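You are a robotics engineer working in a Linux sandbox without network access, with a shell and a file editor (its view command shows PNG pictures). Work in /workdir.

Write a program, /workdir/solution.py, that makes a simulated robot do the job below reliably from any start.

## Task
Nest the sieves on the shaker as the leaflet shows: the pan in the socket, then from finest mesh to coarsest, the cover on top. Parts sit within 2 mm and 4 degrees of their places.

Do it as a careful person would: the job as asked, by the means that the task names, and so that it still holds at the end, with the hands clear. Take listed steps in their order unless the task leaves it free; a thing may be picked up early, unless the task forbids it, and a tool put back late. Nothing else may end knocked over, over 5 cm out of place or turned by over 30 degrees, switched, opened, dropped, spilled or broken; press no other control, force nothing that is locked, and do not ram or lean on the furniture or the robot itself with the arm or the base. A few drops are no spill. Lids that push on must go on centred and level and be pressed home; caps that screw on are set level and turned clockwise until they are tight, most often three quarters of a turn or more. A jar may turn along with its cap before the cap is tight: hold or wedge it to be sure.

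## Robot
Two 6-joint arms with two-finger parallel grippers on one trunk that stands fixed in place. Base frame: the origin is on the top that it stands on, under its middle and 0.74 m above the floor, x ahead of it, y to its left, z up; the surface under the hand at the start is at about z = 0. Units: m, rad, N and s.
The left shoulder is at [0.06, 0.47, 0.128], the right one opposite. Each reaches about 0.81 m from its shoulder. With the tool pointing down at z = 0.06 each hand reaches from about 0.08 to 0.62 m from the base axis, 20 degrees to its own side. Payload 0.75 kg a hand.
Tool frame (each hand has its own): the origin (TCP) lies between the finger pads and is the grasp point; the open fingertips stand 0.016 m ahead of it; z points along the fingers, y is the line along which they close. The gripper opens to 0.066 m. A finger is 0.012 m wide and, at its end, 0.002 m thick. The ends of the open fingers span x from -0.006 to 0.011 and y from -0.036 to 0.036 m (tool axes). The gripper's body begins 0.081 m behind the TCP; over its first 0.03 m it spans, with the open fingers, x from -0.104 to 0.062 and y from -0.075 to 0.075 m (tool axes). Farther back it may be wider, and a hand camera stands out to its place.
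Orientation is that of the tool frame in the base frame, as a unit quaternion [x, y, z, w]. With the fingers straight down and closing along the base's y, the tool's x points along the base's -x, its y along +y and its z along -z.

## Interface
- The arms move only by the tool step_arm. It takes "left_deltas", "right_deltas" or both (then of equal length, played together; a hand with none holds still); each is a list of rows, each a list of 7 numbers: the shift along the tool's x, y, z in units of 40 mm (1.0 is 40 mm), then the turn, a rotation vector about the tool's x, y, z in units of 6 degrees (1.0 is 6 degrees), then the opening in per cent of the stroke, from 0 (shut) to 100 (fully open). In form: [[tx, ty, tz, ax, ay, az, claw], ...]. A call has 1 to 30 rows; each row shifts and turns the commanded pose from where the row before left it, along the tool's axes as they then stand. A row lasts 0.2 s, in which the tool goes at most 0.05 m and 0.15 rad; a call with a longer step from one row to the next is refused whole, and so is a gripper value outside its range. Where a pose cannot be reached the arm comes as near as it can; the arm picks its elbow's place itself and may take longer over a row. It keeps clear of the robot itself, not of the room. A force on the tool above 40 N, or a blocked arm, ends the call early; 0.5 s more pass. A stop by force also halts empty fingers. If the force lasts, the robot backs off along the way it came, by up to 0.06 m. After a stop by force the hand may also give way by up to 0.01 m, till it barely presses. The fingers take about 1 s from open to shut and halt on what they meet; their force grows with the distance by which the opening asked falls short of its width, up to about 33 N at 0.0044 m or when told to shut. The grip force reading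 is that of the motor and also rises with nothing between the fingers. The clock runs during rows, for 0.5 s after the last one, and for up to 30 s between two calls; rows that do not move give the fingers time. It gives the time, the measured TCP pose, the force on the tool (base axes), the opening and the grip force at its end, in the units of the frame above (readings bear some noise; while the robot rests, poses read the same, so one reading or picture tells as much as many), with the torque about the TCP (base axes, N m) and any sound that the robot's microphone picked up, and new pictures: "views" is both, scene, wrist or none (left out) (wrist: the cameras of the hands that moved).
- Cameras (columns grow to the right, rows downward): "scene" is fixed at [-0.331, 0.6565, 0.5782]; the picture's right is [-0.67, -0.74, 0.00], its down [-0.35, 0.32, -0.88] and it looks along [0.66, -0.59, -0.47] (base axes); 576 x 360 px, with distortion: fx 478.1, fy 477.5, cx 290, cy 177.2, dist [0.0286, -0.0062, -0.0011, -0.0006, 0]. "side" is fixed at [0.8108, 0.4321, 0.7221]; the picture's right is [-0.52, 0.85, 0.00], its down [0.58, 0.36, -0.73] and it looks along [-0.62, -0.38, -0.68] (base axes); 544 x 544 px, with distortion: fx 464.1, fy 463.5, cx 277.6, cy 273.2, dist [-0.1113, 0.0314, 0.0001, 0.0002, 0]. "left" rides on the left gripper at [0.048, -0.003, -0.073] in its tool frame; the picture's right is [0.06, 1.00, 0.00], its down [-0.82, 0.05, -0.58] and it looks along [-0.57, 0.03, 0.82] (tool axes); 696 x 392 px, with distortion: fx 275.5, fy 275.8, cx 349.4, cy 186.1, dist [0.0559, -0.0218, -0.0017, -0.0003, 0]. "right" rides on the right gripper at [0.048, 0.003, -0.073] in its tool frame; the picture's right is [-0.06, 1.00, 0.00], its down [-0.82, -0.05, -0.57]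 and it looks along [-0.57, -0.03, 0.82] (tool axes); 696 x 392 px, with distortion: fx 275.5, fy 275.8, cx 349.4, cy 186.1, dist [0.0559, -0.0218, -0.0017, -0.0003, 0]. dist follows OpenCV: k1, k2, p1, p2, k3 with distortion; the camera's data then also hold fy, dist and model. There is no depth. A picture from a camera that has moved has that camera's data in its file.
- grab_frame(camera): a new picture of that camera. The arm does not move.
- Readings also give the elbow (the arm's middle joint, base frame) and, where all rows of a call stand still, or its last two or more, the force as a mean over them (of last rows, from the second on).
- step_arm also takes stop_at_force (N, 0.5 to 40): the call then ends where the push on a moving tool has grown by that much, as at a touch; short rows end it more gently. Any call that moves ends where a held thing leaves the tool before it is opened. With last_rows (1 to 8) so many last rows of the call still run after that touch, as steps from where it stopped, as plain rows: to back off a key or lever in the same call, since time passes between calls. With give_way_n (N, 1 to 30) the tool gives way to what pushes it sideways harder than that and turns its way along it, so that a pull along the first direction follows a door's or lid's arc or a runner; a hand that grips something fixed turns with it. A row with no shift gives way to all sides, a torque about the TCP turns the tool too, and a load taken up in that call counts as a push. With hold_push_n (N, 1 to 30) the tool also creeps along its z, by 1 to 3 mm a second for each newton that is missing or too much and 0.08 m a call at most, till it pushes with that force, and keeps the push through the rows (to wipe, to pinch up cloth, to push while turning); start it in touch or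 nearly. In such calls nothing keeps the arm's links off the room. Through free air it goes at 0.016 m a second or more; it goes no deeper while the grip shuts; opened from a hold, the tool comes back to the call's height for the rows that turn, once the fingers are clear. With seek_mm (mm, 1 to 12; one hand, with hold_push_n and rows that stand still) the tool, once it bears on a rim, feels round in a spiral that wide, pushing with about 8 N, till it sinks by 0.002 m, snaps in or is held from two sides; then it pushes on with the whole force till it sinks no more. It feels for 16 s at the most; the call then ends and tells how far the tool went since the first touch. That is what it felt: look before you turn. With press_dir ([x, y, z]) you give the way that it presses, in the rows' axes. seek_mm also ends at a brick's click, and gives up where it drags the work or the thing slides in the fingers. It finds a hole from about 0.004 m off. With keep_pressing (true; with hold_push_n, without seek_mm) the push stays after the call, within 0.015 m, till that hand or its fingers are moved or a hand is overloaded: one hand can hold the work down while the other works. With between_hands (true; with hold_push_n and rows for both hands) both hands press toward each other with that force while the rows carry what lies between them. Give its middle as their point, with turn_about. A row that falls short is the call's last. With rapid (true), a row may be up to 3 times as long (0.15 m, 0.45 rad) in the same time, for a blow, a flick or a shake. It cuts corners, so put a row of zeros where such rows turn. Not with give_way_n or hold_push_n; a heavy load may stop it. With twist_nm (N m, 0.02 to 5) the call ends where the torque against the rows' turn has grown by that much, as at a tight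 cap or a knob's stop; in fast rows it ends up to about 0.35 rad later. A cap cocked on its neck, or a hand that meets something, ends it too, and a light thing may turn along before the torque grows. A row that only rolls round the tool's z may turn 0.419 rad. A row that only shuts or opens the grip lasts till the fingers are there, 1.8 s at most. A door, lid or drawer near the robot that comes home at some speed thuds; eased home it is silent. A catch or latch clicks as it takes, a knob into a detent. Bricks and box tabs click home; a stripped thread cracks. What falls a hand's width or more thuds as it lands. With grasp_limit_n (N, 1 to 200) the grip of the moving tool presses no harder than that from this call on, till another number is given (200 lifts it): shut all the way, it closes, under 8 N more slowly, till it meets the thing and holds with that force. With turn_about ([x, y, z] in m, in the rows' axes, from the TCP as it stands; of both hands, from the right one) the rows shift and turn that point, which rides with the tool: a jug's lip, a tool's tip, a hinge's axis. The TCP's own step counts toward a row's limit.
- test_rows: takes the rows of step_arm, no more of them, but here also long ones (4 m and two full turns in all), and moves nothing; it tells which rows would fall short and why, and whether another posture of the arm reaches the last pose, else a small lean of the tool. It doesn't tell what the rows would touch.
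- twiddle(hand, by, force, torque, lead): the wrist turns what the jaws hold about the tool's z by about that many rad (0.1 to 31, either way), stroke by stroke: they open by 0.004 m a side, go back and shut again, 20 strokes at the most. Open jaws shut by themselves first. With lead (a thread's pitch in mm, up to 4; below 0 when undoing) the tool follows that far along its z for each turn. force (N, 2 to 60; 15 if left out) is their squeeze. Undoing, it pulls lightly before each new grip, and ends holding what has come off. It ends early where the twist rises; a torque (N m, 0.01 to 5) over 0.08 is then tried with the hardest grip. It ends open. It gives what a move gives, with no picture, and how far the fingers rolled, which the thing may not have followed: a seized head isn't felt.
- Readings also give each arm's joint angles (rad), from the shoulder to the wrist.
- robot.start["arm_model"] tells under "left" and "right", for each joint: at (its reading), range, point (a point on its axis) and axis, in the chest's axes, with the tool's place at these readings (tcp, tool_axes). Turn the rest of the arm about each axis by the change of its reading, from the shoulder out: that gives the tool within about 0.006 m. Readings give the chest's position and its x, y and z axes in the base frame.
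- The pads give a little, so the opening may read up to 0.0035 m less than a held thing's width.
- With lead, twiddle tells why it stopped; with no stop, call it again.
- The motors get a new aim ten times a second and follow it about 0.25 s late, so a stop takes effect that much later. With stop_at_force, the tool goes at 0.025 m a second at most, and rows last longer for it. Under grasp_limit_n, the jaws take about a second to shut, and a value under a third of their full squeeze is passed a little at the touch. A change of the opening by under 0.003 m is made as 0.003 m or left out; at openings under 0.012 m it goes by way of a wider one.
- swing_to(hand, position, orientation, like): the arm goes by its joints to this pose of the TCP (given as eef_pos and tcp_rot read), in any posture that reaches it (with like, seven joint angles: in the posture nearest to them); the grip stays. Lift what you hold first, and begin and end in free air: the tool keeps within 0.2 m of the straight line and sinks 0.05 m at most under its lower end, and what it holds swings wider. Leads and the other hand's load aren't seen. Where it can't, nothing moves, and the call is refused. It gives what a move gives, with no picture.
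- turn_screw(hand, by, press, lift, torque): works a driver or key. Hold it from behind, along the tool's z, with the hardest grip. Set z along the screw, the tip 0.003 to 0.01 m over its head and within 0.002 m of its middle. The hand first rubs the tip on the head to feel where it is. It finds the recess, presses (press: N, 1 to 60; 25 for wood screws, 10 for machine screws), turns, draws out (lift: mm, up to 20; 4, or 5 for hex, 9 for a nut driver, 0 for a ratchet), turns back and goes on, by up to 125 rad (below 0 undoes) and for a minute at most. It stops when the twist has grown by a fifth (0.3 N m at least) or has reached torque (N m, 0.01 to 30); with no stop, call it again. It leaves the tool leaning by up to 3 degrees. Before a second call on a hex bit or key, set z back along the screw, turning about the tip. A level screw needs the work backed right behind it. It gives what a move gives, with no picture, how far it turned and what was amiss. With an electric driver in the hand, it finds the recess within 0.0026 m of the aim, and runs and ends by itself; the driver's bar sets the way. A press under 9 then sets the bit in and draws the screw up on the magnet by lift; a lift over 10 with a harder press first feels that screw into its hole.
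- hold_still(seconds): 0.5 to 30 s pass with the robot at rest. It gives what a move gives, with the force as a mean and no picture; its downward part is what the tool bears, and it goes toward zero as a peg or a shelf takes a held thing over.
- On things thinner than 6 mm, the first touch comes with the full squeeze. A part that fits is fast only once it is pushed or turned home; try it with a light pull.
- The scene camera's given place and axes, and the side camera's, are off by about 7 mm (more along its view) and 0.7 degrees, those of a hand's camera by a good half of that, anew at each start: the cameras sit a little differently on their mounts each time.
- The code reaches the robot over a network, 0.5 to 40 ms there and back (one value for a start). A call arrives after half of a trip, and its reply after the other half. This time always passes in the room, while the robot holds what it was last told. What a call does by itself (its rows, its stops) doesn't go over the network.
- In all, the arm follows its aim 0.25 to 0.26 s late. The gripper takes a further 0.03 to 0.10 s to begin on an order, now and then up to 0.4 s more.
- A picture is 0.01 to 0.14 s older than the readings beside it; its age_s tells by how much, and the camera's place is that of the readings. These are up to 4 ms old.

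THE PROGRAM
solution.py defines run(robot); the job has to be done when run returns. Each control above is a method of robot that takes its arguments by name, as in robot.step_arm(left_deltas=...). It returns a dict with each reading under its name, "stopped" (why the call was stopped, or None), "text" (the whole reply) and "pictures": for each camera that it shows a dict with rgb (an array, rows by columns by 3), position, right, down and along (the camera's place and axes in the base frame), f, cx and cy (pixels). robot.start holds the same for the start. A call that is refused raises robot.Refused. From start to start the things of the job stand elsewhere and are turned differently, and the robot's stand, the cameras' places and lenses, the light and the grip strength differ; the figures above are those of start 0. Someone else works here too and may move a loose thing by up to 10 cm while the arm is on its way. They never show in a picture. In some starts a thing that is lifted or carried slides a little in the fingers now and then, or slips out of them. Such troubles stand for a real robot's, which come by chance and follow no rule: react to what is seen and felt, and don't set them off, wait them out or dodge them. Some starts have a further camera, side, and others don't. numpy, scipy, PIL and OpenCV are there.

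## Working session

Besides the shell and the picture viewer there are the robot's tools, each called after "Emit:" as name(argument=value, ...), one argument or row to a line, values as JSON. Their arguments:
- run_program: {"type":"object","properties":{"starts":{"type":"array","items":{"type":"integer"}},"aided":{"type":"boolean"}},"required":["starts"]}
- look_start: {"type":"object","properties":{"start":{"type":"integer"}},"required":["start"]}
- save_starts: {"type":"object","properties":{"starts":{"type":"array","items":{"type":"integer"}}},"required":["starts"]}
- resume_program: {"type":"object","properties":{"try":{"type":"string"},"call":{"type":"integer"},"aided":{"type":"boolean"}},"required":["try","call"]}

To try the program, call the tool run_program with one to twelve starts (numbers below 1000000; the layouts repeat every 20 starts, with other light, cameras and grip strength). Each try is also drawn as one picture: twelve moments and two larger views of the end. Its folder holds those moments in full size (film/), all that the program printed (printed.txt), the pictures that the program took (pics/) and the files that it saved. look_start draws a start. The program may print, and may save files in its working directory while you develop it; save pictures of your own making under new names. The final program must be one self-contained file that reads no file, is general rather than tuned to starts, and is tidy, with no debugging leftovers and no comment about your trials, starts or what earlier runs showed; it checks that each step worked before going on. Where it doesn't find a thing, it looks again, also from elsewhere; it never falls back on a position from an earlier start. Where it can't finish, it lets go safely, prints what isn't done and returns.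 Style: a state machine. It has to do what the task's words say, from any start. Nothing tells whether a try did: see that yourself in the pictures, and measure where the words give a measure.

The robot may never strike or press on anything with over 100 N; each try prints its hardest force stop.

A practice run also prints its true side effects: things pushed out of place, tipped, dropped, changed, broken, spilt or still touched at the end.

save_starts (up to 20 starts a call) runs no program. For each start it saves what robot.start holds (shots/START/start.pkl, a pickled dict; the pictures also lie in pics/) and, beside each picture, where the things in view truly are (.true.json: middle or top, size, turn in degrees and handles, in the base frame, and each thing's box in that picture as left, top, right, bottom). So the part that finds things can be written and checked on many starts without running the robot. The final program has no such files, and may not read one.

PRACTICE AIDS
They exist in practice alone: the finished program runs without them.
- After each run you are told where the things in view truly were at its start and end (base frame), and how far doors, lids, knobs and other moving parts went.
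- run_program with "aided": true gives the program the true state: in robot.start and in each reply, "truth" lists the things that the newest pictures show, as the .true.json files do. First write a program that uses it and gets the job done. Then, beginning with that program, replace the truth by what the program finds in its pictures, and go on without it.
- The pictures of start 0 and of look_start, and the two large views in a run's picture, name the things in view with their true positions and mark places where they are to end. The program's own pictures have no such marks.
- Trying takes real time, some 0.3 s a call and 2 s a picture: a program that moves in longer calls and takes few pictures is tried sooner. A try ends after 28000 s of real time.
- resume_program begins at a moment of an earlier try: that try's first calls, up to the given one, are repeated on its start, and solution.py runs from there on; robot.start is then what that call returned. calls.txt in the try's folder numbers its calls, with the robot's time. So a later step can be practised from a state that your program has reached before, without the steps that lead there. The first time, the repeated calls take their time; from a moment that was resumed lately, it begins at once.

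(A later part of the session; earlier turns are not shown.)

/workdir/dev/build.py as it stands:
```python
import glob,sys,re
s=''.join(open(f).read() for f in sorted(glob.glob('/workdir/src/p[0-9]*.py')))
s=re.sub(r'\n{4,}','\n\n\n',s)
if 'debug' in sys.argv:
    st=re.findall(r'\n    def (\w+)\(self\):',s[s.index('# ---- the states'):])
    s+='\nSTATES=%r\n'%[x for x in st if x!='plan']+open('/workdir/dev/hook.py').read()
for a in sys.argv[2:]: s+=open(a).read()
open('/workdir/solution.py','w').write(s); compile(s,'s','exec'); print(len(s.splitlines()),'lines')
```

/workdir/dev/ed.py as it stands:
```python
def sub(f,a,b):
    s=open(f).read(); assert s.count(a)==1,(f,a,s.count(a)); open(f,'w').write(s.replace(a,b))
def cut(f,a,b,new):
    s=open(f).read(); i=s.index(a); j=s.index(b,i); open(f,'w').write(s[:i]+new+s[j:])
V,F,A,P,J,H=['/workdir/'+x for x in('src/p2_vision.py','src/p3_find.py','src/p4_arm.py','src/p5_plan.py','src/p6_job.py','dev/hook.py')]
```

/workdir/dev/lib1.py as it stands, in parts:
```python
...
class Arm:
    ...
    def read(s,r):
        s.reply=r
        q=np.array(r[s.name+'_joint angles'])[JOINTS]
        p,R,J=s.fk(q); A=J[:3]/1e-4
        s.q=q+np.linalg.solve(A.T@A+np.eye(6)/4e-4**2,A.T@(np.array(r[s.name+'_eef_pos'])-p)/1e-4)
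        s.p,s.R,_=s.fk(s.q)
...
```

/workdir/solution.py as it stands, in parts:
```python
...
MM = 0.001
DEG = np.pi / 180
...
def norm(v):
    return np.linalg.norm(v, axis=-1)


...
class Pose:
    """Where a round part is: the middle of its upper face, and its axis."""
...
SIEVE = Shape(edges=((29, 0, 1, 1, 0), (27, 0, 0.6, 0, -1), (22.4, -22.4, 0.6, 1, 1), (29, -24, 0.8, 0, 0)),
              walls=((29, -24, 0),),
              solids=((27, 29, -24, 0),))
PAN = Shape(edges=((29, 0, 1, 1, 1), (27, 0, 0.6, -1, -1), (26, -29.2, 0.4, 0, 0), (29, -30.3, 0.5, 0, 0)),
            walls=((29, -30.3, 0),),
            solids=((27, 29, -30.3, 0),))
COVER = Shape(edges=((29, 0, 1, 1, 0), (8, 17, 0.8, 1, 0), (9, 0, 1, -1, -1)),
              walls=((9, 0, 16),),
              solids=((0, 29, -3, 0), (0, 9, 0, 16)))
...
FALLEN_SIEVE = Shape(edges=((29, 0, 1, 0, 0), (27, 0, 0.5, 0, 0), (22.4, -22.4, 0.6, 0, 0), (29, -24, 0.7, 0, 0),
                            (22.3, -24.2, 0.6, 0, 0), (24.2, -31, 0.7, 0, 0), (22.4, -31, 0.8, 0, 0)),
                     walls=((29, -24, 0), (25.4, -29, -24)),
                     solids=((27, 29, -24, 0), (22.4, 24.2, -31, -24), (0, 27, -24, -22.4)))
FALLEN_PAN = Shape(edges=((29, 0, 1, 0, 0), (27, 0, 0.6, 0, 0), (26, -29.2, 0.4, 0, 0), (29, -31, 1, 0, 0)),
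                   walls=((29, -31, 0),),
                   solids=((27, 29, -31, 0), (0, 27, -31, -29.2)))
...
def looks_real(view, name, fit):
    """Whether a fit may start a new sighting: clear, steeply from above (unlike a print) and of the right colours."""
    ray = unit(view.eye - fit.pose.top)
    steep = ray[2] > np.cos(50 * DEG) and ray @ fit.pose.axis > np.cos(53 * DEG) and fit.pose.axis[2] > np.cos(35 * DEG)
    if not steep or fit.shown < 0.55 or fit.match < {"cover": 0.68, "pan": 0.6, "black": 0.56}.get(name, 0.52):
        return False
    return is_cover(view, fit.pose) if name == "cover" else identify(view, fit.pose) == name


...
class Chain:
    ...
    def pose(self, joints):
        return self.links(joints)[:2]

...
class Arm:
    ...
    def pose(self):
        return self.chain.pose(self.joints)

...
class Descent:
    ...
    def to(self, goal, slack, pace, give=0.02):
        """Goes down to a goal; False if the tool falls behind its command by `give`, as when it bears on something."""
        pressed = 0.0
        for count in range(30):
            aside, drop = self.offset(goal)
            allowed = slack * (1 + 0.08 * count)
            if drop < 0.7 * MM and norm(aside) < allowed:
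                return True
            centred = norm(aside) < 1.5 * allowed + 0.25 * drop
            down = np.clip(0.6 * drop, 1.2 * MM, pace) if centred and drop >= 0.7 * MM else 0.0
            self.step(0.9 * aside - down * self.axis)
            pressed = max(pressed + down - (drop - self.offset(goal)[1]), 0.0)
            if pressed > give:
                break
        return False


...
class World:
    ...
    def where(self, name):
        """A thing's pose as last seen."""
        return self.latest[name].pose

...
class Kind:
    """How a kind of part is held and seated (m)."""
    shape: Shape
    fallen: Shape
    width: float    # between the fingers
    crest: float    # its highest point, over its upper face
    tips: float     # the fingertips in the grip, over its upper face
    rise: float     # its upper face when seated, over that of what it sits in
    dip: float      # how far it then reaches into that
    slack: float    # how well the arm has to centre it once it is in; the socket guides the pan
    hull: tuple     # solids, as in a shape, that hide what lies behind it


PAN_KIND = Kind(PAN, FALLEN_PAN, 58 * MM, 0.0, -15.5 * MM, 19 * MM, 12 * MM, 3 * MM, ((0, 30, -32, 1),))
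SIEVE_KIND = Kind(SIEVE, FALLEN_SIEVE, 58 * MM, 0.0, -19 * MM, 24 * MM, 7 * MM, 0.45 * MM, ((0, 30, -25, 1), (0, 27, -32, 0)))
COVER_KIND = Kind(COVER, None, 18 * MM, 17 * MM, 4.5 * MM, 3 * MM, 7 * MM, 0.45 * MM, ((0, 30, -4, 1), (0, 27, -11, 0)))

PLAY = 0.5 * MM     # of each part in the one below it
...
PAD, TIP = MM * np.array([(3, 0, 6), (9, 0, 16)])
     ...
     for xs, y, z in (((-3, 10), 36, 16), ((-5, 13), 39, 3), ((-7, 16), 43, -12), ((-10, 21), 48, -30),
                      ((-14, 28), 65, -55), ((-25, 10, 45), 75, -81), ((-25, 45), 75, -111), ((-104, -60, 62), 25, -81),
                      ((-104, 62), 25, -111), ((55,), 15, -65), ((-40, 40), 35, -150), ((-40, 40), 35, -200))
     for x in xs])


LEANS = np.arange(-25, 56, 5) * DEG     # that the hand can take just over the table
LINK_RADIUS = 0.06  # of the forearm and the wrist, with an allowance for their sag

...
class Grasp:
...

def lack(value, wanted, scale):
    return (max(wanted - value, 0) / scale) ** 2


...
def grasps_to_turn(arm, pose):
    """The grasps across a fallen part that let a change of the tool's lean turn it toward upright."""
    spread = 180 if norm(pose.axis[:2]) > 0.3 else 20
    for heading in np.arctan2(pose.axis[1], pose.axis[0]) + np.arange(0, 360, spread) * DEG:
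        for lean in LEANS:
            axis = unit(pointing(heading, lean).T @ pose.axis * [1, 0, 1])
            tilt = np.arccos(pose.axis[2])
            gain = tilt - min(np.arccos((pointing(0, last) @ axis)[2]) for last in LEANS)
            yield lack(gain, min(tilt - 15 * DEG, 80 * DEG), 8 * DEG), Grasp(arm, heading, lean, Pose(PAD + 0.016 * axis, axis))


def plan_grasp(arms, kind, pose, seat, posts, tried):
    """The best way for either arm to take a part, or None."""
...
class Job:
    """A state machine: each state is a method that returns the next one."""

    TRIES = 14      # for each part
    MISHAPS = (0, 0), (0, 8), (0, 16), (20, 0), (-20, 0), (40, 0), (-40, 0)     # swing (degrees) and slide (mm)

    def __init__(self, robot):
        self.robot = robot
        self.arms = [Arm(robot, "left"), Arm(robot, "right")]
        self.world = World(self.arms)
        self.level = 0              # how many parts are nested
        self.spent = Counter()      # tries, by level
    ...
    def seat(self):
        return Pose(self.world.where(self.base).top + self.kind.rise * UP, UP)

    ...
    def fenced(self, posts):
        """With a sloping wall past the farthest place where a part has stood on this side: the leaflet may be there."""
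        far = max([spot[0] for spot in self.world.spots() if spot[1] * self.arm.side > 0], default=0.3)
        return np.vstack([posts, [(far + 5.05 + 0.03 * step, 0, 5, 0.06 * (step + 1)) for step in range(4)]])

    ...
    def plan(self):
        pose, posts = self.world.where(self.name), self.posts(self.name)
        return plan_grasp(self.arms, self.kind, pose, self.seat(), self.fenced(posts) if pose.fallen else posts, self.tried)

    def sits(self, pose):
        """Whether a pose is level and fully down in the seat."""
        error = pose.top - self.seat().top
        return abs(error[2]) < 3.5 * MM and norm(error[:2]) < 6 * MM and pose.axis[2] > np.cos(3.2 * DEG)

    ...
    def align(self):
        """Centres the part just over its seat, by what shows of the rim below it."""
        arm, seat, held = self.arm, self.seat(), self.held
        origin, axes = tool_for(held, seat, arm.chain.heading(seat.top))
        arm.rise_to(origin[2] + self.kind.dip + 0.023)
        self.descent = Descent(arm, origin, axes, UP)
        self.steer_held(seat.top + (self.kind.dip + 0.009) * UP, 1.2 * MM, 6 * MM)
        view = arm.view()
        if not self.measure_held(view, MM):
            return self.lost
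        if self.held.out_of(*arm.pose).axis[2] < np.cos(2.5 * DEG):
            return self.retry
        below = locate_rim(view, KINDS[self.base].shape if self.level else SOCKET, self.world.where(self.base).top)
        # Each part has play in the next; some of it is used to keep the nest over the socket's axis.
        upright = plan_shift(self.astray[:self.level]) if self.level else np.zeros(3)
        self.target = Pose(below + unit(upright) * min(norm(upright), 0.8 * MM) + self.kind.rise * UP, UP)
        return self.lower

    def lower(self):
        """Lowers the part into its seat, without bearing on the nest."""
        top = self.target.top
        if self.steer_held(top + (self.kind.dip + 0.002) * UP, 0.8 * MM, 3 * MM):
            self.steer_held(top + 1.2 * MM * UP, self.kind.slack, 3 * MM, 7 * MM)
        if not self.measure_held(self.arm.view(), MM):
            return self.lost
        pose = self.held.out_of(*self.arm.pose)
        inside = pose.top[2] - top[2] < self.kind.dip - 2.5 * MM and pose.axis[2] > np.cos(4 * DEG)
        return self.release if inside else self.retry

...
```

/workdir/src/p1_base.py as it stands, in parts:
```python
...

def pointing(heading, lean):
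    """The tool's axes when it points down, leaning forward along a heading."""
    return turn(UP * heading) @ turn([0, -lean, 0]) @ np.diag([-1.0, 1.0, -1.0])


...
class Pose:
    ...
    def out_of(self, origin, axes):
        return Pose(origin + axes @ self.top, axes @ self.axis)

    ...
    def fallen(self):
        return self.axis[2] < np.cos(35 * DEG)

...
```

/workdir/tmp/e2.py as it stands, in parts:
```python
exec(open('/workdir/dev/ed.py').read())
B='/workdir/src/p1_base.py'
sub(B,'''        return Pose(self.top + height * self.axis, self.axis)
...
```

```bash
cd /workdir; cat > tmp/e.py <<'E'
import sys; sys.path.insert(0,'dev')
from ed import *
sub(A,'''        """Goes down to a goal; False if the tool falls behind its command by `give`, as when it bears on something."""''',
'''        """Goes down to a goal; False if something holds the tool back, so that it trails its command by `give`."""''')
sub(A,'''            if pressed > give:
                break
''','''            if pressed > (give if drop > 3 * MM else 7 * MM):
                return drop <= 3 * MM
''')
sub(J,'TRIES = 14 ','TRIES = 20 ')
sub(P,'''SIEVE_KIND = Kind(SIEVE, FALLEN_SIEVE, 58 * MM, 0.0, -19 * MM, 24 * MM, 7 * MM, 0.45 * MM, ((0, 30, -25, 1), (0, 27, -32, 0)))
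COVER_KIND = Kind(COVER, None, 18 * MM, 17 * MM, 4.5 * MM, 3 * MM, 7 * MM, 0.45 * MM, ((0, 30, -4, 1), (0, 27, -11, 0)))
''','''SIEVE_KIND = Kind(SIEVE, FALLEN_SIEVE, width=58 * MM, crest=0.0, tips=-19 * MM, rise=24 * MM, dip=7 * MM,
                  slack=0.45 * MM, hull=((0, 30, -25, 1), (0, 27, -32, 0)))
COVER_KIND = Kind(COVER, None, width=18 * MM, crest=17 * MM, tips=4.5 * MM, rise=3 * MM, dip=7 * MM,
                  slack=0.45 * MM, hull=((0, 30, -4, 1), (0, 27, -11, 0)))
''')
sub(P,'''PAN_KIND = Kind(PAN, FALLEN_PAN, 58 * MM, 0.0, -15.5 * MM, 19 * MM, 12 * MM, 3 * MM, ((0, 30, -32, 1),))
''','''PAN_KIND = Kind(PAN, FALLEN_PAN, width=58 * MM, crest=0.0, tips=-15.5 * MM, rise=19 * MM, dip=12 * MM,
                slack=3 * MM, hull=((0, 30, -32, 1),))
''')
sub(P,'    fallen: Shape\n','    fallen: Shape   # None if it cannot be stood up again\n')
sub(P,'''                      ((-14, 28), 65, -55), ((-25, 10, 45), 75, -81), ((-25, 45), 75, -111), ((-104, -60, 62), 25, -81),
                      ((-104, 62), 25, -111), ((55,), 15, -65), ((-40, 40), 35, -150), ((-40, 40), 35, -200))
     for x in xs])


LEANS = np.arange(-25, 56, 5) * DEG     # that the hand can take just over the table
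LINK_RADIUS = 0.06  # of''','''                      ((-14, 28), 65, -55), ((-25, 10, 45), 75, -81), ((-25, 45), 75, -111), ((55,), 15, -65),
                      ((-104, -60, 62), 25, -81), ((-104, 62), 25, -111), ((-40, 40), 35, -150), ((-40, 40), 35, -200))
     for x in xs])

LEANS = np.arange(-25, 56, 5) * DEG     # that the hand can take just over the table
LINK_RADIUS = 0.06                      # of''')
sub(P,'''    spread = 180 if norm(pose.axis[:2]) > 0.3 else 20
''','''    tilt, spread = np.arccos(pose.axis[2]), 180 if norm(pose.axis[:2]) > 0.3 else 20
''')
sub(P,'''            tilt = np.arccos(pose.axis[2])
''','')
sub(P,'''            yield lack(gain, min(tilt - 15 * DEG, 80 * DEG), 8 * DEG), Grasp(arm, heading, lean, Pose(PAD + 0.016 * axis, axis))
''','''            yield (lack(gain, min(tilt - 15 * DEG, 80 * DEG), 8 * DEG),
                   Grasp(arm, heading, lean, Pose(PAD + 0.017 * axis, axis)))
''')
sub(P,'''def lack(value, wanted, scale):
''','''def lack(value, wanted, scale):
    """The charge for a value that falls short of what is wanted."""
''')
sub(J,'''        pose, posts = self.world.where(self.name), self.posts(self.name)
        return plan_grasp(self.arms, self.kind, pose, self.seat(), self.fenced(posts) if pose.fallen else posts, self.tried)
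''','''        pose, posts = self.world.where(self.name), self.posts(self.name)
        posts = self.fenced(posts) if pose.fallen else posts
        return plan_grasp(self.arms, self.kind, pose, self.seat(), posts, self.tried)
''')
E
python3 tmp/e.py; ls src; python3 dev/build.py; awk 'length>120{print FILENAME": "FNR": "length}' solution.py; head -20 solution.py; python3 -m pyflakes solution.py 2>&1 | head; grep -n arccos solution.py
```

```text
p1_base.py
p2_vision.py
p3_find.py
p4_arm.py
p5_plan.py
p6_job.py
1597 lines
from collections import Counter
from contextlib import suppress
from dataclasses import dataclass, replace
from itertools import combinations_with_replacement

import cv2
import numpy as np
from scipy.optimize import lsq_linear
from scipy.spatial.transform import Rotation

MM = 0.001
DEG = np.pi / 180
UP = np.array([0.0, 0.0, 1.0])


# ---------------------------------------------------------------- geometry

def norm(v):
    return np.linalg.norm(v, axis=-1)

python3.13: No module named pyflakes
627:        bend = np.arccos(np.clip((x * x + y * y + z * z - a * a - b * b) / (2 * a * b), -1, 1))
633:                             np.arccos(np.clip(rest[2, 2], -1, 1)), np.arctan2(rest[2, 1], -rest[2, 0])]
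1028:    tilt, spread = np.arccos(pose.axis[2]), 180 if norm(pose.axis[:2]) > 0.3 else 20
1032:            gain = tilt - min(np.arccos((pointing(0, last) @ axis)[2]) for last in LEANS)
1051:    tilts = {lean: np.arccos((pointing(0, lean) @ held.axis)[2]) for lean in LEANS}
```

```bash
cd /workdir; head -14 tmp/solution_v6.py; ls tmp/src_v6; cat > tmp/e.py <<'E'
import sys; sys.path.insert(0,'dev')
from ed import *
B='/workdir/src/p1_base.py'
s=open(B).read()
if not s.startswith('"""'):
    open(B,'w').write('''"""Nests the pan, the seven test sieves and the cover on the sieve shaker.

The hand cameras find each part by fitting its circular edges, and tell the sieves apart by their colours. The same
sightings calibrate the arms. A part is held from the side, centred over the rim below it by sight and lowered by the
joints' readings. After each part the nest is measured from two sides, and straightened if it leans. `Job` is the state
machine that runs all this, and that looks for parts that were moved, have slipped or have fallen over.
"""
'''+s)
sub(B,'''def pointing(''','''def tilt(axis):
    """The angle between an axis and the vertical."""
    return np.arctan2(norm(axis[:2]), axis[2])


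def pointing(''')
sub(B,'return self.axis[2] < np.cos(35 * DEG)','return tilt(self.axis) > 35 * DEG')
sub(P,'''    tilt, spread = np.arccos(pose.axis[2]), 180 if''','''    spread = 180 if''')
sub(P,'gain = tilt - min(np.arccos((pointing(0, last) @ axis)[2]) for','gain = tilt(pose.axis) - min(tilt(pointing(0, last) @ axis) for')
sub(P,'min(tilt - 15 * DEG','min(tilt(pose.axis) - 15 * DEG')
sub(P,'np.arccos((pointing(0, lean) @ held.axis)[2])','tilt(pointing(0, lean) @ held.axis)')
sub(F,'''    steep = ray[2] > np.cos(50 * DEG) and ray @ fit.pose.axis > np.cos(53 * DEG) and fit.pose.axis[2] > np.cos(35 * DEG)''',
'''    steep = tilt(ray) < 50 * DEG and ray @ fit.pose.axis > np.cos(53 * DEG) and not fit.pose.fallen''')
sub(J,'pose.axis[2] > np.cos(3.2 * DEG)','tilt(pose.axis) < 3.2 * DEG')
sub(J,'self.held.out_of(*arm.pose).axis[2] < np.cos(2.5 * DEG)','tilt(self.held.out_of(*arm.pose).axis) > 2.5 * DEG')
sub(J,'pose.axis[2] > np.cos(4 * DEG)','tilt(pose.axis) < 4 * DEG')
E
python3 tmp/e.py; python3 dev/build.py; awk 'length>120{print FILENAME": "FNR": "length}' solution.py; cp solution.py tmp/solution_v7.py; rm -rf tmp/src_v7; cp -r src tmp/src_v7; cat dev/final.py
```

```text
from collections import Counter
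from contextlib import suppress
from dataclasses import dataclass, replace

import cv2
import numpy as np
from scipy.optimize import lsq_linear
from scipy.spatial.transform import Rotation

MM = 0.001
DEG = np.pi / 180
UP = np.array([0.0, 0.0, 1.0])


p1_base.py
p2_vision.py
p3_find.py
p4_arm.py
p5_plan.py
p6_job.py
1609 lines
# offsets of all levels from the side pictures of a clean run. usage: final.py [all] runs...
import sys,json
args=sys.argv[1:]; __name__='x'
exec(open('/workdir/dev/fits.py').read())
ALL='all' in args
def view(f):
    m=json.load(open(f[:-4]+'.json')); m=m.get('camera',m) if isinstance(m.get('camera'),dict) else m
    return View(dict(m,rgb=cv2.imread(f)[...,::-1]))
def isside(v,f):
    a=v.axes[2]; return abs(a[1])>0.45 and abs(a[2])<0.62 and 0.2<v.eye[2]<0.34
def meas(v,f,top):
    d=np.array([v.axes[2][0],v.axes[2][1],0]); 
    fit=locate(v,FOOT,Guess(Pose(top,UP),8*MM,8*MM,3*DEG))
    foot=refine(v,FOOT,Guess(fit.pose,2*MM,MM,2*DEG),np.zeros(5),(1.4,0.9,0.6,0.6)); out=[]
    for l in range(9):
        place=foot.pose.raised(sum(KINDS[n].rise for n in NEST[:l+1]))
        p=refine(v,KNOB if l==8 else BAND,Guess(place,2*MM,MM,0.01*DEG),np.zeros(5),(3,2,1.4,0.9,0.6,0.6))
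        ac=unit(np.cross(place.axis,place.top-v.eye)); out.append((ac[:2],(p.pose.top-place.top)@ac/MM,min(p.match,foot.match)))
    return out
for run in [a for a in args if a!='all']:
    P=pics(run); top=None
    import re
    V=[(f,view(f)) for f in P]; S=[(f,v) for f,v in V if isside(v,f)]
    print(run,len(S),[os.path.basename(f)[:-4] for f,v in S][-4:])
    pairs=[(S[i],S[i+1]) for i in range(len(S)-1) if S[i][0][-8:]!=S[i+1][0][-8:] and P.index(S[i+1][0])==P.index(S[i][0])+1]
    for pair in (pairs if ALL else pairs[-1:]):
        (f,a),(g,b)=pair
        A=np.array([a.axes[2][:2],-b.axes[2][:2]]).T; t=np.linalg.solve(A,(b.eye-a.eye)[:2]); top=np.r_[a.eye[:2]+t[0]*a.axes[2][:2],0.084]
        top=np.array(SH[run]) if 'SH' in globals() else top
        r=[meas(v,f,top) for f,v in pair]
        print(os.path.basename(f)[:3],' '.join('(%.1f,%.1f)'%tuple(np.linalg.solve(np.array([x[0],y[0]]),[x[1],y[1]])) if min(x[2],y[2])>0.4 else '--' for x,y in zip(*r)))
```

```bash
cd /workdir; python3 dev/build.py debug
```

```text
1724 lines
```

Emit:
run_program(
  starts=[104,61,63,66,67,68,69,70,72,74,75,79],
  aided=true,
)

```text
start 104: the program ran to its end; ended at 620 s after 516 calls; force stops 0; side effects: none; picture: runs/028_start104/film.png
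truly, at the start (base frame, m): sieve shaker middle [0.35, -0.09, 0.042], turned -90.0 degrees; receiver pan middle [0.258, -0.37, 0.026], turned -30.0 degrees; purple test sieve middle [0.436, 0.2, 0.022], turned 16.0 degrees; blue test sieve middle [0.389, -0.321, 0.026], turned -110.0 degrees; green test sieve middle [0.265, 0.27, 0.026], turned -43.0 degrees; yellow test sieve middle [0.26, -0.237, 0.022], turned 170.0 degrees; orange test sieve middle [0.398, 0.094, 0.026], turned 123.0 degrees; red test sieve middle [0.284, 0.174, 0.026], turned 101.0 degrees; black test sieve middle [0.344, -0.405, 0.026], turned 152.0 degrees; sieve cover middle [0.287, 0.072, 0.024], turned -90.0 degrees; wide sieve board middle [0.33, 0.16, 0.005], turned -90.0 degrees; short sieve board middle [0.334, -0.339, 0.005], turned -100.0 degrees; sieve nest leaflet middle [0.602, 0.188, 0.133], turned -90.0 degrees
truly, at the end (base frame, m): sieve shaker middle [0.35, -0.09, 0.042], turned -90.0 degrees; receiver pan middle [0.35, -0.091, 0.088], turned -23.0 degrees; purple test sieve middle [0.35, -0.091, 0.112], turned -22.0 degrees; blue test sieve middle [0.35, -0.09, 0.136], turned -82.0 degrees; green test sieve middle [0.35, -0.091, 0.16], turned -112.0 degrees; yellow test sieve middle [0.35, -0.091, 0.184], turned 140.0 degrees; orange test sieve middle [0.351, -0.091, 0.208], turned 137.0 degrees; red test sieve middle [0.351, -0.09, 0.232], turned 127.0 degrees; black test sieve middle [0.35, -0.09, 0.256], turned 172.0 degrees; sieve cover middle [0.35, -0.09, 0.278], turned -61.0 degrees; short sieve board middle [0.334, -0.339, 0.005], turned -100.0 degrees; wide sieve board middle [0.33, 0.16, 0.005], turned -90.0 degrees; sieve nest leaflet middle [0.602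, 0.188, 0.133], turned -90.0 degrees
END level 9 pics 97 cpu 77 {'search': 1, 'withdraw': 1} [] gauges [0.7, 0.8, 0.6, 0.5, 1.1, 1.1, 0.9, 0.9]

start 61: the program ran to its end; ended at 591 s after 505 calls; force stops 0; side effects: none; picture: runs/028_start61/film.png
truly, at the start (base frame, m): sieve shaker middle [0.301, -0.048, 0.042], turned -86.0 degrees; receiver pan middle [0.246, -0.306, 0.026], turned -81.0 degrees; purple test sieve middle [0.314, 0.205, 0.026], turned -92.0 degrees; blue test sieve middle [0.271, -0.192, 0.026], turned -158.0 degrees; green test sieve middle [0.303, 0.293, 0.026], turned -71.0 degrees; yellow test sieve middle [0.186, -0.221, 0.026], turned -142.0 degrees; orange test sieve middle [0.311, 0.118, 0.026], turned -92.0 degrees; red test sieve middle [0.212, 0.228, 0.026], turned 94.0 degrees; black test sieve middle [0.343, -0.321, 0.026], turned -45.0 degrees; sieve cover middle [0.225, 0.12, 0.024], turned -92.0 degrees; wide sieve board middle [0.271, 0.207, 0.005], turned -92.0 degrees; short sieve board middle [0.282, -0.255, 0.005], turned -81.0 degrees; sieve nest leaflet middle [0.527, 0.187, 0.133], turned -94.0 degrees
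truly, at the end (base frame, m): sieve shaker middle [0.301, -0.048, 0.042], turned -86.0 degrees; receiver pan middle [0.301, -0.048, 0.088], turned -63.0 degrees; purple test sieve middle [0.301, -0.048, 0.112], turned -101.0 degrees; blue test sieve middle [0.301, -0.048, 0.136], turned -151.0 degrees; green test sieve middle [0.301, -0.048, 0.16], turned -71.0 degrees; yellow test sieve middle [0.301, -0.048, 0.184], turned -144.0 degrees; orange test sieve middle [0.301, -0.048, 0.208], turned -132.0 degrees; red test sieve middle [0.301, -0.048, 0.232], turned 116.0 degrees; black test sieve middle [0.301, -0.048, 0.256], turned 9.0 degrees; sieve cover middle [0.302, -0.048, 0.278], turned -63.0 degrees; short sieve board middle [0.282, -0.255, 0.005], turned -81.0 degrees; wide sieve board middle [0.271, 0.207, 0.005], turned -92.0 degrees; sieve nest leaflet middle [0.527, 0.187, 0.133], turned -94.0 degrees
END level 9 pics 94 cpu 64 {} [] gauges [0.4, 0.4, 0.7, 0.5, 0.6, 0.3, 0.6, 0.7]

start 63: the program ran to its end; ended at 684 s after 561 calls; force stops 0; side effects: none; picture: runs/028_start63/film.png
truly, at the start (base frame, m): sieve shaker middle [0.293, -0.103, 0.042], turned -88.0 degrees; receiver pan middle [0.243, -0.387, 0.026], turned -81.0 degrees; purple test sieve middle [0.367, 0.242, 0.026], turned -151.0 degrees; blue test sieve middle [0.32, -0.24, 0.026], turned 171.0 degrees; green test sieve middle [0.174, 0.249, 0.022], turned 114.0 degrees; yellow test sieve middle [0.208, -0.251, 0.026], turned -90.0 degrees; orange test sieve middle [0.364, 0.074, 0.026], turned -115.0 degrees; red test sieve middle [0.237, 0.16, 0.026], turned -90.0 degrees; black test sieve middle [0.334, -0.364, 0.026], turned -166.0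 degrees; sieve cover middle [0.255, 0.069, 0.024], turned 149.0 degrees; wide sieve board middle [0.28, 0.16, 0.005], turned -90.0 degrees; short sieve board middle [0.28, -0.3, 0.005], turned -90.0 degrees; sieve nest leaflet middle [0.564, 0.162, 0.133], turned -91.0 degrees
truly, at the end (base frame, m): sieve shaker middle [0.293, -0.103, 0.042], turned -88.0 degrees; receiver pan middle [0.294, -0.104, 0.088], turned -47.0 degrees; purple test sieve middle [0.294, -0.103, 0.112], turned -144.0 degrees; blue test sieve middle [0.294, -0.104, 0.136], turned 158.0 degrees; green test sieve middle [0.294, -0.104, 0.16], turned 171.0 degrees; yellow test sieve middle [0.294, -0.104, 0.184], turned -85.0 degrees; orange test sieve middle [0.294, -0.104, 0.208], turned -104.0 degrees; red test sieve middle [0.293, -0.104, 0.232], turned -68.0 degrees; black test sieve middle [0.294, -0.103, 0.256], turned -130.0 degrees; sieve cover middle [0.294, -0.103, 0.278], turned 173.0 degrees; short sieve board middle [0.28, -0.3, 0.005], turned -90.0 degrees; wide sieve board middle [0.28, 0.16, 0.005], turned -90.0 degrees; sieve nest leaflet middle [0.564, 0.162, 0.133], turned -91.0 degrees
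END level 9 pics 99 cpu 76 {'lost': 2, 'set_down': 1, 'recover': 1, 'withdraw': 1, 'search': 1} ['A move ended early: stopped in row 1 (right hand): the held thing left the tool; the comma', 'The blue part has left the fingers.'] gauges [0.5, 0.3, 0.6, 1.0, 0.9, 0.8, 0.9, 0.8]

start 66: the program ran to its end; ended at 654 s after 566 calls; force stops 0; side effects: none; picture: runs/028_start66/film.png
truly, at the start (base frame, m): sieve shaker middle [0.242, -0.041, 0.042], turned 105.0 degrees; receiver pan middle [0.211, -0.324, 0.026], turned 0.0 degrees; purple test sieve middle [0.394, 0.167, 0.017], turned -4.0 degrees; blue test sieve middle [0.323, -0.23, 0.026], turned -86.0 degrees; green test sieve middle [0.184, 0.284, 0.024], turned -135.0 degrees; yellow test sieve middle [0.181, -0.236, 0.023], turned -12.0 degrees; orange test sieve middle [0.319, 0.131, 0.026], turned -92.0 degrees; red test sieve middle [0.351, 0.3, 0.026], turned 34.0 degrees; black test sieve middle [0.329, -0.319, 0.026], turned -86.0 degrees; sieve cover middle [0.217, 0.159, 0.024], turned -104.0 degrees; wide sieve board middle [0.279, 0.221, 0.005], turned -92.0 degrees; sieve nest leaflet middle [0.556, 0.203, 0.133], turned -87.0 degrees; short sieve board middle [0.283, -0.277, 0.005], turned -86.0 degrees
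truly, at the end (base frame, m): sieve shaker middle [0.242, -0.041, 0.042], turned 105.0 degrees; receiver pan middle [0.242, -0.041, 0.088], turned 23.0 degrees; purple test sieve middle [0.242, -0.041, 0.112], turned -59.0 degrees; blue test sieve middle [0.243, -0.041, 0.136], turned -66.0 degrees; green test sieve middle [0.242, -0.041, 0.16], turned -69.0 degrees; yellow test sieve middle [0.242, -0.04, 0.184], turned -8.0 degrees; orange test sieve middle [0.242, -0.04, 0.208], turned -116.0 degrees; red test sieve middle [0.242, -0.04, 0.232], turned 23.0 degrees; black test sieve middle [0.243, -0.041, 0.256], turned -67.0 degrees; sieve cover middle [0.242, -0.041, 0.278], turned -81.0 degrees; short sieve board middle [0.283, -0.277, 0.005], turned -86.0 degrees; wide sieve board middle [0.277, 0.222, 0.005], turned -92.0 degrees; sieve nest leaflet middle [0.556, 0.203, 0.133], turned -87.0 degrees
END level 9 pics 103 cpu 72 {'shift': 1} [] gauges [0.7, 0.7, 1.4, 0.5, 0.6, 0.9, 0.5, 0.6, 0.6]

start 67: the program ran to its end; ended at 589 s after 509 calls; force stops 0; side effects: none; picture: runs/028_start67/film.png
truly, at the start (base frame, m): sieve shaker middle [0.3, -0.04, 0.042], turned -90.0 degrees; receiver pan middle [0.209, -0.302, 0.026], turned -64.0 degrees; purple test sieve middle [0.356, 0.312, 0.026], turned 21.0 degrees; blue test sieve middle [0.324, -0.23, 0.026], turned -96.0 degrees; green test sieve middle [0.388, 0.21, 0.021], turned -138.0 degrees; yellow test sieve middle [0.189, -0.178, 0.022], turned 24.0 degrees; orange test sieve middle [0.346, 0.118, 0.026], turned 180.0 degrees; red test sieve middle [0.291, 0.205, 0.026], turned 26.0 degrees; black test sieve middle [0.315, -0.319, 0.026], turned -96.0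 degrees; sieve cover middle [0.237, 0.122, 0.024], turned -90.0 degrees; wide sieve board middle [0.28, 0.21, 0.005], turned -90.0 degrees; sieve nest leaflet middle [0.543, 0.262, 0.133], turned -91.0 degrees; short sieve board middle [0.276, -0.27, 0.005], turned -96.0 degrees
truly, at the end (base frame, m): sieve shaker middle [0.3, -0.04, 0.042], turned -90.0 degrees; receiver pan middle [0.3, -0.04, 0.088], turned -52.0 degrees; purple test sieve middle [0.3, -0.04, 0.112], turned 5.0 degrees; blue test sieve middle [0.3, -0.041, 0.136], turned -77.0 degrees; green test sieve middle [0.3, -0.041, 0.16], turned -175.0 degrees; yellow test sieve middle [0.3, -0.04, 0.184], turned -23.0 degrees; orange test sieve middle [0.3, -0.039, 0.208], turned -166.0 degrees; red test sieve middle [0.3, -0.04, 0.232], turned 40.0 degrees; black test sieve middle [0.3, -0.04, 0.256], turned -85.0 degrees; sieve cover middle [0.301, -0.04, 0.278], turned -62.0 degrees; short sieve board middle [0.276, -0.27, 0.005], turned -96.0 degrees; wide sieve board middle [0.28, 0.21, 0.005], turned -90.0 degrees; sieve nest leaflet middle [0.543, 0.262, 0.133], turned -91.0 degrees
END level 9 pics 94 cpu 62 {} [] gauges [0.2, 0.7, 1.2, 0.9, 0.9, 0.9, 0.8, 0.8]

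start 68: the program ran to its end; ended at 652 s after 559 calls; force stops 0; side effects: none; picture: runs/028_start68/film.png
truly, at the start (base frame, m): sieve shaker middle [0.296, -0.052, 0.042], turned -90.0 degrees; receiver pan middle [0.201, -0.287, 0.026], turned 37.0 degrees; purple test sieve middle [0.166, 0.301, 0.022], turned -33.0 degrees; blue test sieve middle [0.333, -0.191, 0.026], turned 87.0 degrees; green test sieve middle [0.313, 0.302, 0.026], turned 129.0 degrees; yellow test sieve middle [0.237, -0.205, 0.026], turned -90.0 degrees; orange test sieve middle [0.312, 0.129, 0.026], turned -91.0 degrees; red test sieve middle [0.227, 0.218, 0.026], turned -91.0 degrees; black test sieve middle [0.359, -0.342, 0.022], turned -167.0 degrees; sieve cover middle [0.226, 0.13, 0.024], turned -91.0 degrees; short sieve board middle [0.28, -0.25, 0.005], turned -90.0 degrees; sieve nest leaflet middle [0.505, 0.224, 0.133], turned -88.0 degrees; wide sieve board middle [0.27, 0.217, 0.005], turned -91.0 degrees
truly, at the end (base frame, m): sieve shaker middle [0.296, -0.052, 0.042], turned -90.0 degrees; receiver pan middle [0.296, -0.052, 0.088], turned 46.0 degrees; purple test sieve middle [0.296, -0.052, 0.112], turned 62.0 degrees; blue test sieve middle [0.296, -0.052, 0.136], turned 72.0 degrees; green test sieve middle [0.296, -0.052, 0.16], turned 127.0 degrees; yellow test sieve middle [0.296, -0.053, 0.184], turned -85.0 degrees; orange test sieve middle [0.296, -0.053, 0.208], turned -134.0 degrees; red test sieve middle [0.296, -0.052, 0.232], turned -71.0 degrees; black test sieve middle [0.296, -0.051, 0.256], turned -89.0 degrees; sieve cover middle [0.296, -0.051, 0.278], turned -72.0 degrees; short sieve board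 middle [0.279, -0.249, 0.005], turned -90.0 degrees; wide sieve board middle [0.27, 0.217, 0.005], turned -91.0 degrees; sieve nest leaflet middle [0.505, 0.224, 0.133], turned -88.0 degrees
END level 9 pics 97 cpu 69 {'retry': 1} [] gauges [0.6, 0.9, 1.2, 0.6, 0.8, 0.7, 0.7, 0.8]

start 69: the program ran to its end; ended at 641 s after 539 calls; force stops 0; side effects: none; picture: runs/028_start69/film.png
truly, at the start (base frame, m): sieve shaker middle [0.284, -0.028, 0.042], turned 101.0 degrees; receiver pan middle [0.232, -0.297, 0.024], turned 161.0 degrees; purple test sieve middle [0.446, 0.231, 0.017], turned 106.0 degrees; blue test sieve middle [0.426, -0.149, 0.021], turned 56.0 degrees; green test sieve middle [0.246, 0.298, 0.026], turned 150.0 degrees; yellow test sieve middle [0.266, -0.179, 0.026], turned 2.0 degrees; orange test sieve middle [0.373, 0.122, 0.026], turned -90.0 degrees; red test sieve middle [0.342, 0.217, 0.026], turned -12.0 degrees; black test sieve middle [0.356, -0.281, 0.026], turned 86.0 degrees; sieve cover middle [0.287, 0.122, 0.024], turned -90.0 degrees; short sieve board middle [0.33, -0.25, 0.005], turned -90.0 degrees; wide sieve board middle [0.33, 0.21, 0.005], turned -90.0 degrees; sieve nest leaflet middle [0.608, 0.214, 0.133], turned -89.0 degrees
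truly, at the end (base frame, m): sieve shaker middle [0.284, -0.028, 0.042], turned 101.0 degrees; receiver pan middle [0.284, -0.028, 0.088], turned -161.0 degrees; purple test sieve middle [0.284, -0.028, 0.112], turned 71.0 degrees; blue test sieve middle [0.285, -0.028, 0.136], turned 78.0 degrees; green test sieve middle [0.284, -0.028, 0.16], turned 149.0 degrees; yellow test sieve middle [0.284, -0.028, 0.184], turned 11.0 degrees; orange test sieve middle [0.285, -0.028, 0.208], turned -127.0 degrees; red test sieve middle [0.285, -0.028, 0.232], turned -5.0 degrees; black test sieve middle [0.285, -0.028, 0.256], turned 146.0 degrees; sieve cover middle [0.285, -0.028, 0.278], turned -69.0 degrees; short sieve board middle [0.33, -0.25, 0.005], turned -90.0 degrees; wide sieve board middle [0.327, 0.21, 0.005], turned -90.0 degrees; sieve nest leaflet middle [0.608, 0.214, 0.133], turned -89.0 degrees
END level 9 pics 95 cpu 73 {'search': 1} [] gauges [0.9, 1.0, 1.0, 0.5, 0.4, 0.4, 0.9, 0.5]

start 70: the program ran to its end; ended at 747 s after 640 calls; force stops 0; side effects: none; picture: runs/028_start70/film.png
truly, at the start (base frame, m): sieve shaker middle [0.345, -0.092, 0.042], turned -95.0 degrees; receiver pan middle [0.282, -0.376, 0.026], turned 82.0 degrees; purple test sieve middle [0.378, 0.18, 0.026], turned -74.0 degrees; blue test sieve middle [0.431, -0.242, 0.023], turned 122.0 degrees; green test sieve middle [0.263, 0.231, 0.026], turned -60.0 degrees; yellow test sieve middle [0.25, -0.236, 0.026], turned -49.0 degrees; orange test sieve middle [0.39, 0.077, 0.026], turned -88.0 degrees; red test sieve middle [0.397, 0.265, 0.026], turned -160.0 degrees; black test sieve middle [0.369, -0.357, 0.026], turned 22.0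 degrees; sieve cover middle [0.287, 0.082, 0.024], turned -155.0 degrees; wide sieve board middle [0.344, 0.163, 0.005], turned -88.0 degrees; sieve nest leaflet middle [0.572, 0.148, 0.133], turned -87.0 degrees; short sieve board middle [0.33, -0.3, 0.005], turned -90.0 degrees
truly, at the end (base frame, m): sieve shaker middle [0.345, -0.092, 0.042], turned -95.0 degrees; receiver pan middle [0.345, -0.092, 0.088], turned 112.0 degrees; purple test sieve middle [0.345, -0.092, 0.112], turned -126.0 degrees; blue test sieve middle [0.345, -0.092, 0.136], turned 145.0 degrees; green test sieve middle [0.345, -0.092, 0.16], turned -46.0 degrees; yellow test sieve middle [0.346, -0.092, 0.184], turned -47.0 degrees; orange test sieve middle [0.346, -0.092, 0.208], turned -74.0 degrees; red test sieve middle [0.346, -0.092, 0.232], turned -164.0 degrees; black test sieve middle [0.345, -0.092, 0.256], turned 75.0 degrees; sieve cover middle [0.345, -0.092, 0.278], turned -129.0 degrees; short sieve board middle [0.329, -0.301, 0.005], turned -90.0 degrees; wide sieve board middle [0.344, 0.163, 0.005], turned -88.0 degrees; sieve nest leaflet middle [0.572, 0.148, 0.133], turned -87.0 degrees
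END level 9 pics 110 cpu 91 {'search': 2, 'recover': 1, 'lost': 1, 'withdraw': 1, 'inspect': 3, 'shift': 1} ['A move ended early: stopped in row 8 (left hand): the held thing left the tool; the comman', 'The green part has left the fingers.'] gauges [0.4, 0.4, 0.8, 0.6, 1.8, 0.7, 0.6, 0.6, 0.8]

start 72: the program ran to its end; ended at 633 s after 541 calls; force stops 0; side effects: none; picture: runs/028_start72/film.png
truly, at the start (base frame, m): sieve shaker middle [0.286, -0.041, 0.042], turned 7.0 degrees; receiver pan middle [0.215, -0.34, 0.026], turned 50.0 degrees; purple test sieve middle [0.366, 0.203, 0.022], turned 72.0 degrees; blue test sieve middle [0.367, -0.19, 0.026], turned -67.0 degrees; green test sieve middle [0.269, 0.311, 0.026], turned -169.0 degrees; yellow test sieve middle [0.238, -0.226, 0.026], turned 105.0 degrees; orange test sieve middle [0.3, 0.122, 0.026], turned -94.0 degrees; red test sieve middle [0.164, 0.288, 0.022], turned -133.0 degrees; black test sieve middle [0.322, -0.312, 0.026], turned -93.0 degrees; sieve cover middle [0.267, 0.214, 0.024], turned -164.0 degrees; wide sieve board middle [0.264, 0.213, 0.005], turned -94.0 degrees; short sieve board middle [0.28, -0.25, 0.005], turned -90.0 degrees; sieve nest leaflet middle [0.557, 0.26, 0.133], turned -88.0 degrees
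truly, at the end (base frame, m): sieve shaker middle [0.286, -0.041, 0.042], turned 7.0 degrees; receiver pan middle [0.286, -0.04, 0.088], turned 74.0 degrees; purple test sieve middle [0.286, -0.04, 0.112], turned 45.0 degrees; blue test sieve middle [0.286, -0.04, 0.136], turned -47.0 degrees; green test sieve middle [0.287, -0.04, 0.16], turned -178.0 degrees; yellow test sieve middle [0.286, -0.04, 0.184], turned 153.0 degrees; orange test sieve middle [0.286, -0.04, 0.208], turned -77.0 degrees; red test sieve middle [0.286, -0.04, 0.232], turned -60.0 degrees; black test sieve middle [0.287, -0.041, 0.256], turned -81.0 degrees; sieve cover middle [0.287, -0.041, 0.278], turned -162.0 degrees; short sieve board middle [0.28, -0.25, 0.005], turned -90.0 degrees; wide sieve board middle [0.263, 0.213, 0.005], turned -94.0 degrees; sieve nest leaflet middle [0.557, 0.26, 0.133], turned -88.0 degrees
END level 9 pics 96 cpu 67 {'withdraw': 1} [] gauges [0.7, 0.8, 0.7, 0.9, 0.9, 1.0, 0.9, 1.0]

start 74: the program ran to its end; ended at 623 s after 536 calls; force stops 0; side effects: none; picture: runs/028_start74/film.png
truly, at the start (base frame, m): sieve shaker middle [0.35, -0.09, 0.042], turned -90.0 degrees; receiver pan middle [0.253, -0.323, 0.026], turned -146.0 degrees; purple test sieve middle [0.397, 0.271, 0.026], turned 118.0 degrees; blue test sieve middle [0.369, -0.224, 0.026], turned 56.0 degrees; green test sieve middle [0.222, 0.241, 0.021], turned -24.0 degrees; yellow test sieve middle [0.237, -0.215, 0.022], turned 26.0 degrees; orange test sieve middle [0.373, 0.072, 0.026], turned -90.0 degrees; red test sieve middle [0.362, 0.178, 0.026], turned 100.0 degrees; black test sieve middle [0.422, -0.376, 0.023], turned 45.0 degrees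; sieve cover middle [0.287, 0.072, 0.024], turned -90.0 degrees; wide sieve board middle [0.33, 0.16, 0.005], turned -90.0 degrees; short sieve board middle [0.33, -0.3, 0.005], turned -90.0 degrees; sieve nest leaflet middle [0.605, 0.214, 0.133], turned -92.0 degrees
truly, at the end (base frame, m): sieve shaker middle [0.35, -0.09, 0.042], turned -90.0 degrees; receiver pan middle [0.35, -0.09, 0.088], turned -131.0 degrees; purple test sieve middle [0.351, -0.09, 0.112], turned 115.0 degrees; blue test sieve middle [0.351, -0.09, 0.136], turned 31.0 degrees; green test sieve middle [0.35, -0.09, 0.16], turned -60.0 degrees; yellow test sieve middle [0.35, -0.091, 0.184], turned -29.0 degrees; orange test sieve middle [0.35, -0.091, 0.208], turned -131.0 degrees; red test sieve middle [0.35, -0.089, 0.232], turned 111.0 degrees; black test sieve middle [0.351, -0.09, 0.256], turned 82.0 degrees; sieve cover middle [0.352, -0.09, 0.278], turned -63.0 degrees; short sieve board middle [0.329, -0.3, 0.005], turned -90.0 degrees; wide sieve board middle [0.33, 0.16, 0.005], turned -90.0 degrees; sieve nest leaflet middle [0.605, 0.214, 0.133], turned -92.0 degrees
END level 9 pics 94 cpu 65 {} [] gauges [0.5, 1.0, 0.8, 1.0, 1.3, 1.0, 0.9, 0.8]

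start 75: the program ran to its end; ended at 603 s after 515 calls; force stops 0; side effects: none; picture: runs/028_start75/film.png
truly, at the start (base frame, m): sieve shaker middle [0.335, -0.055, 0.042], turned -90.0 degrees; receiver pan middle [0.271, -0.321, 0.026], turned 168.0 degrees; purple test sieve middle [0.288, 0.206, 0.026], turned -161.0 degrees; blue test sieve middle [0.326, -0.215, 0.026], turned -18.0 degrees; green test sieve middle [0.321, 0.314, 0.026], turned -25.0 degrees; yellow test sieve middle [0.231, -0.185, 0.023], turned 113.0 degrees; orange test sieve middle [0.373, 0.122, 0.026], turned -90.0 degrees; red test sieve middle [0.404, 0.318, 0.026], turned -179.0 degrees; black test sieve middle [0.369, -0.327, 0.026], turned -73.0 degrees; sieve cover middle [0.287, 0.122, 0.024], turned -90.0 degrees; wide sieve board middle [0.33, 0.21, 0.005], turned -90.0 degrees; short sieve board middle [0.33, -0.25, 0.005], turned -90.0 degrees; sieve nest leaflet middle [0.593, 0.203, 0.133], turned -92.0 degrees
truly, at the end (base frame, m): sieve shaker middle [0.335, -0.055, 0.042], turned -90.0 degrees; receiver pan middle [0.334, -0.055, 0.088], turned -169.0 degrees; purple test sieve middle [0.335, -0.055, 0.112], turned -145.0 degrees; blue test sieve middle [0.335, -0.056, 0.136], turned -6.0 degrees; green test sieve middle [0.335, -0.055, 0.16], turned -86.0 degrees; yellow test sieve middle [0.335, -0.055, 0.184], turned 132.0 degrees; orange test sieve middle [0.334, -0.055, 0.208], turned -135.0 degrees; red test sieve middle [0.335, -0.055, 0.232], turned 172.0 degrees; black test sieve middle [0.335, -0.055, 0.256], turned -21.0 degrees; sieve cover middle [0.335, -0.055, 0.278], turned -67.0 degrees; short sieve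 board middle [0.33, -0.25, 0.005], turned -90.0 degrees; wide sieve board middle [0.33, 0.21, 0.005], turned -90.0 degrees; sieve nest leaflet middle [0.593, 0.203, 0.133], turned -92.0 degrees
END level 9 pics 94 cpu 63 {} [] gauges [0.7, 0.5, 1.2, 0.8, 0.7, 0.7, 0.8, 0.7]

start 79: the program ran to its end; ended at 641 s after 513 calls; force stops 0; side effects: none; picture: runs/028_start79/film.png
truly, at the start (base frame, m): sieve shaker middle [0.234, -0.09, 0.042], turned 167.0 degrees; receiver pan middle [0.187, -0.345, 0.026], turned -90.0 degrees; purple test sieve middle [0.32, 0.12, 0.022], turned -112.0 degrees; blue test sieve middle [0.328, -0.243, 0.024], turned 20.0 degrees; green test sieve middle [0.194, 0.259, 0.026], turned -99.0 degrees; yellow test sieve middle [0.187, -0.255, 0.026], turned -90.0 degrees; orange test sieve middle [0.278, 0.241, 0.026], turned -83.0 degrees; red test sieve middle [0.18, 0.172, 0.026], turned -99.0 degrees; black test sieve middle [0.317, -0.388, 0.022], turned 140.0 degrees; sieve cover middle [0.166, 0.086, 0.024], turned -99.0 degrees; wide sieve board middle [0.223, 0.166, 0.005], turned -99.0 degrees; sieve nest leaflet middle [0.507, 0.135, 0.133], turned -88.0 degrees; short sieve board middle [0.23, -0.3, 0.005], turned -90.0 degrees
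truly, at the end (base frame, m): sieve shaker middle [0.234, -0.09, 0.042], turned 167.0 degrees; receiver pan middle [0.234, -0.09, 0.088], turned 21.0 degrees; purple test sieve middle [0.234, -0.09, 0.112], turned -146.0 degrees; blue test sieve middle [0.234, -0.09, 0.136], turned 53.0 degrees; green test sieve middle [0.234, -0.09, 0.16], turned -145.0 degrees; yellow test sieve middle [0.235, -0.09, 0.184], turned -84.0 degrees; orange test sieve middle [0.234, -0.09, 0.208], turned -82.0 degrees; red test sieve middle [0.234, -0.09, 0.232], turned -74.0 degrees; black test sieve middle [0.234, -0.09, 0.256], turned -161.0 degrees; sieve cover middle [0.233, -0.09, 0.278], turned -128.0 degrees; short sieve board middle [0.23, -0.3, 0.005], turned -90.0 degrees; wide sieve board middle [0.223, 0.166, 0.005], turned -99.0 degrees; sieve nest leaflet middle [0.507, 0.135, 0.133], turned -88.0 degrees
END level 9 pics 96 cpu 83 {'search': 1} [] gauges [0.8, 0.9, 0.9, 1.0, 0.8, 0.8, 0.9, 0.9]
```

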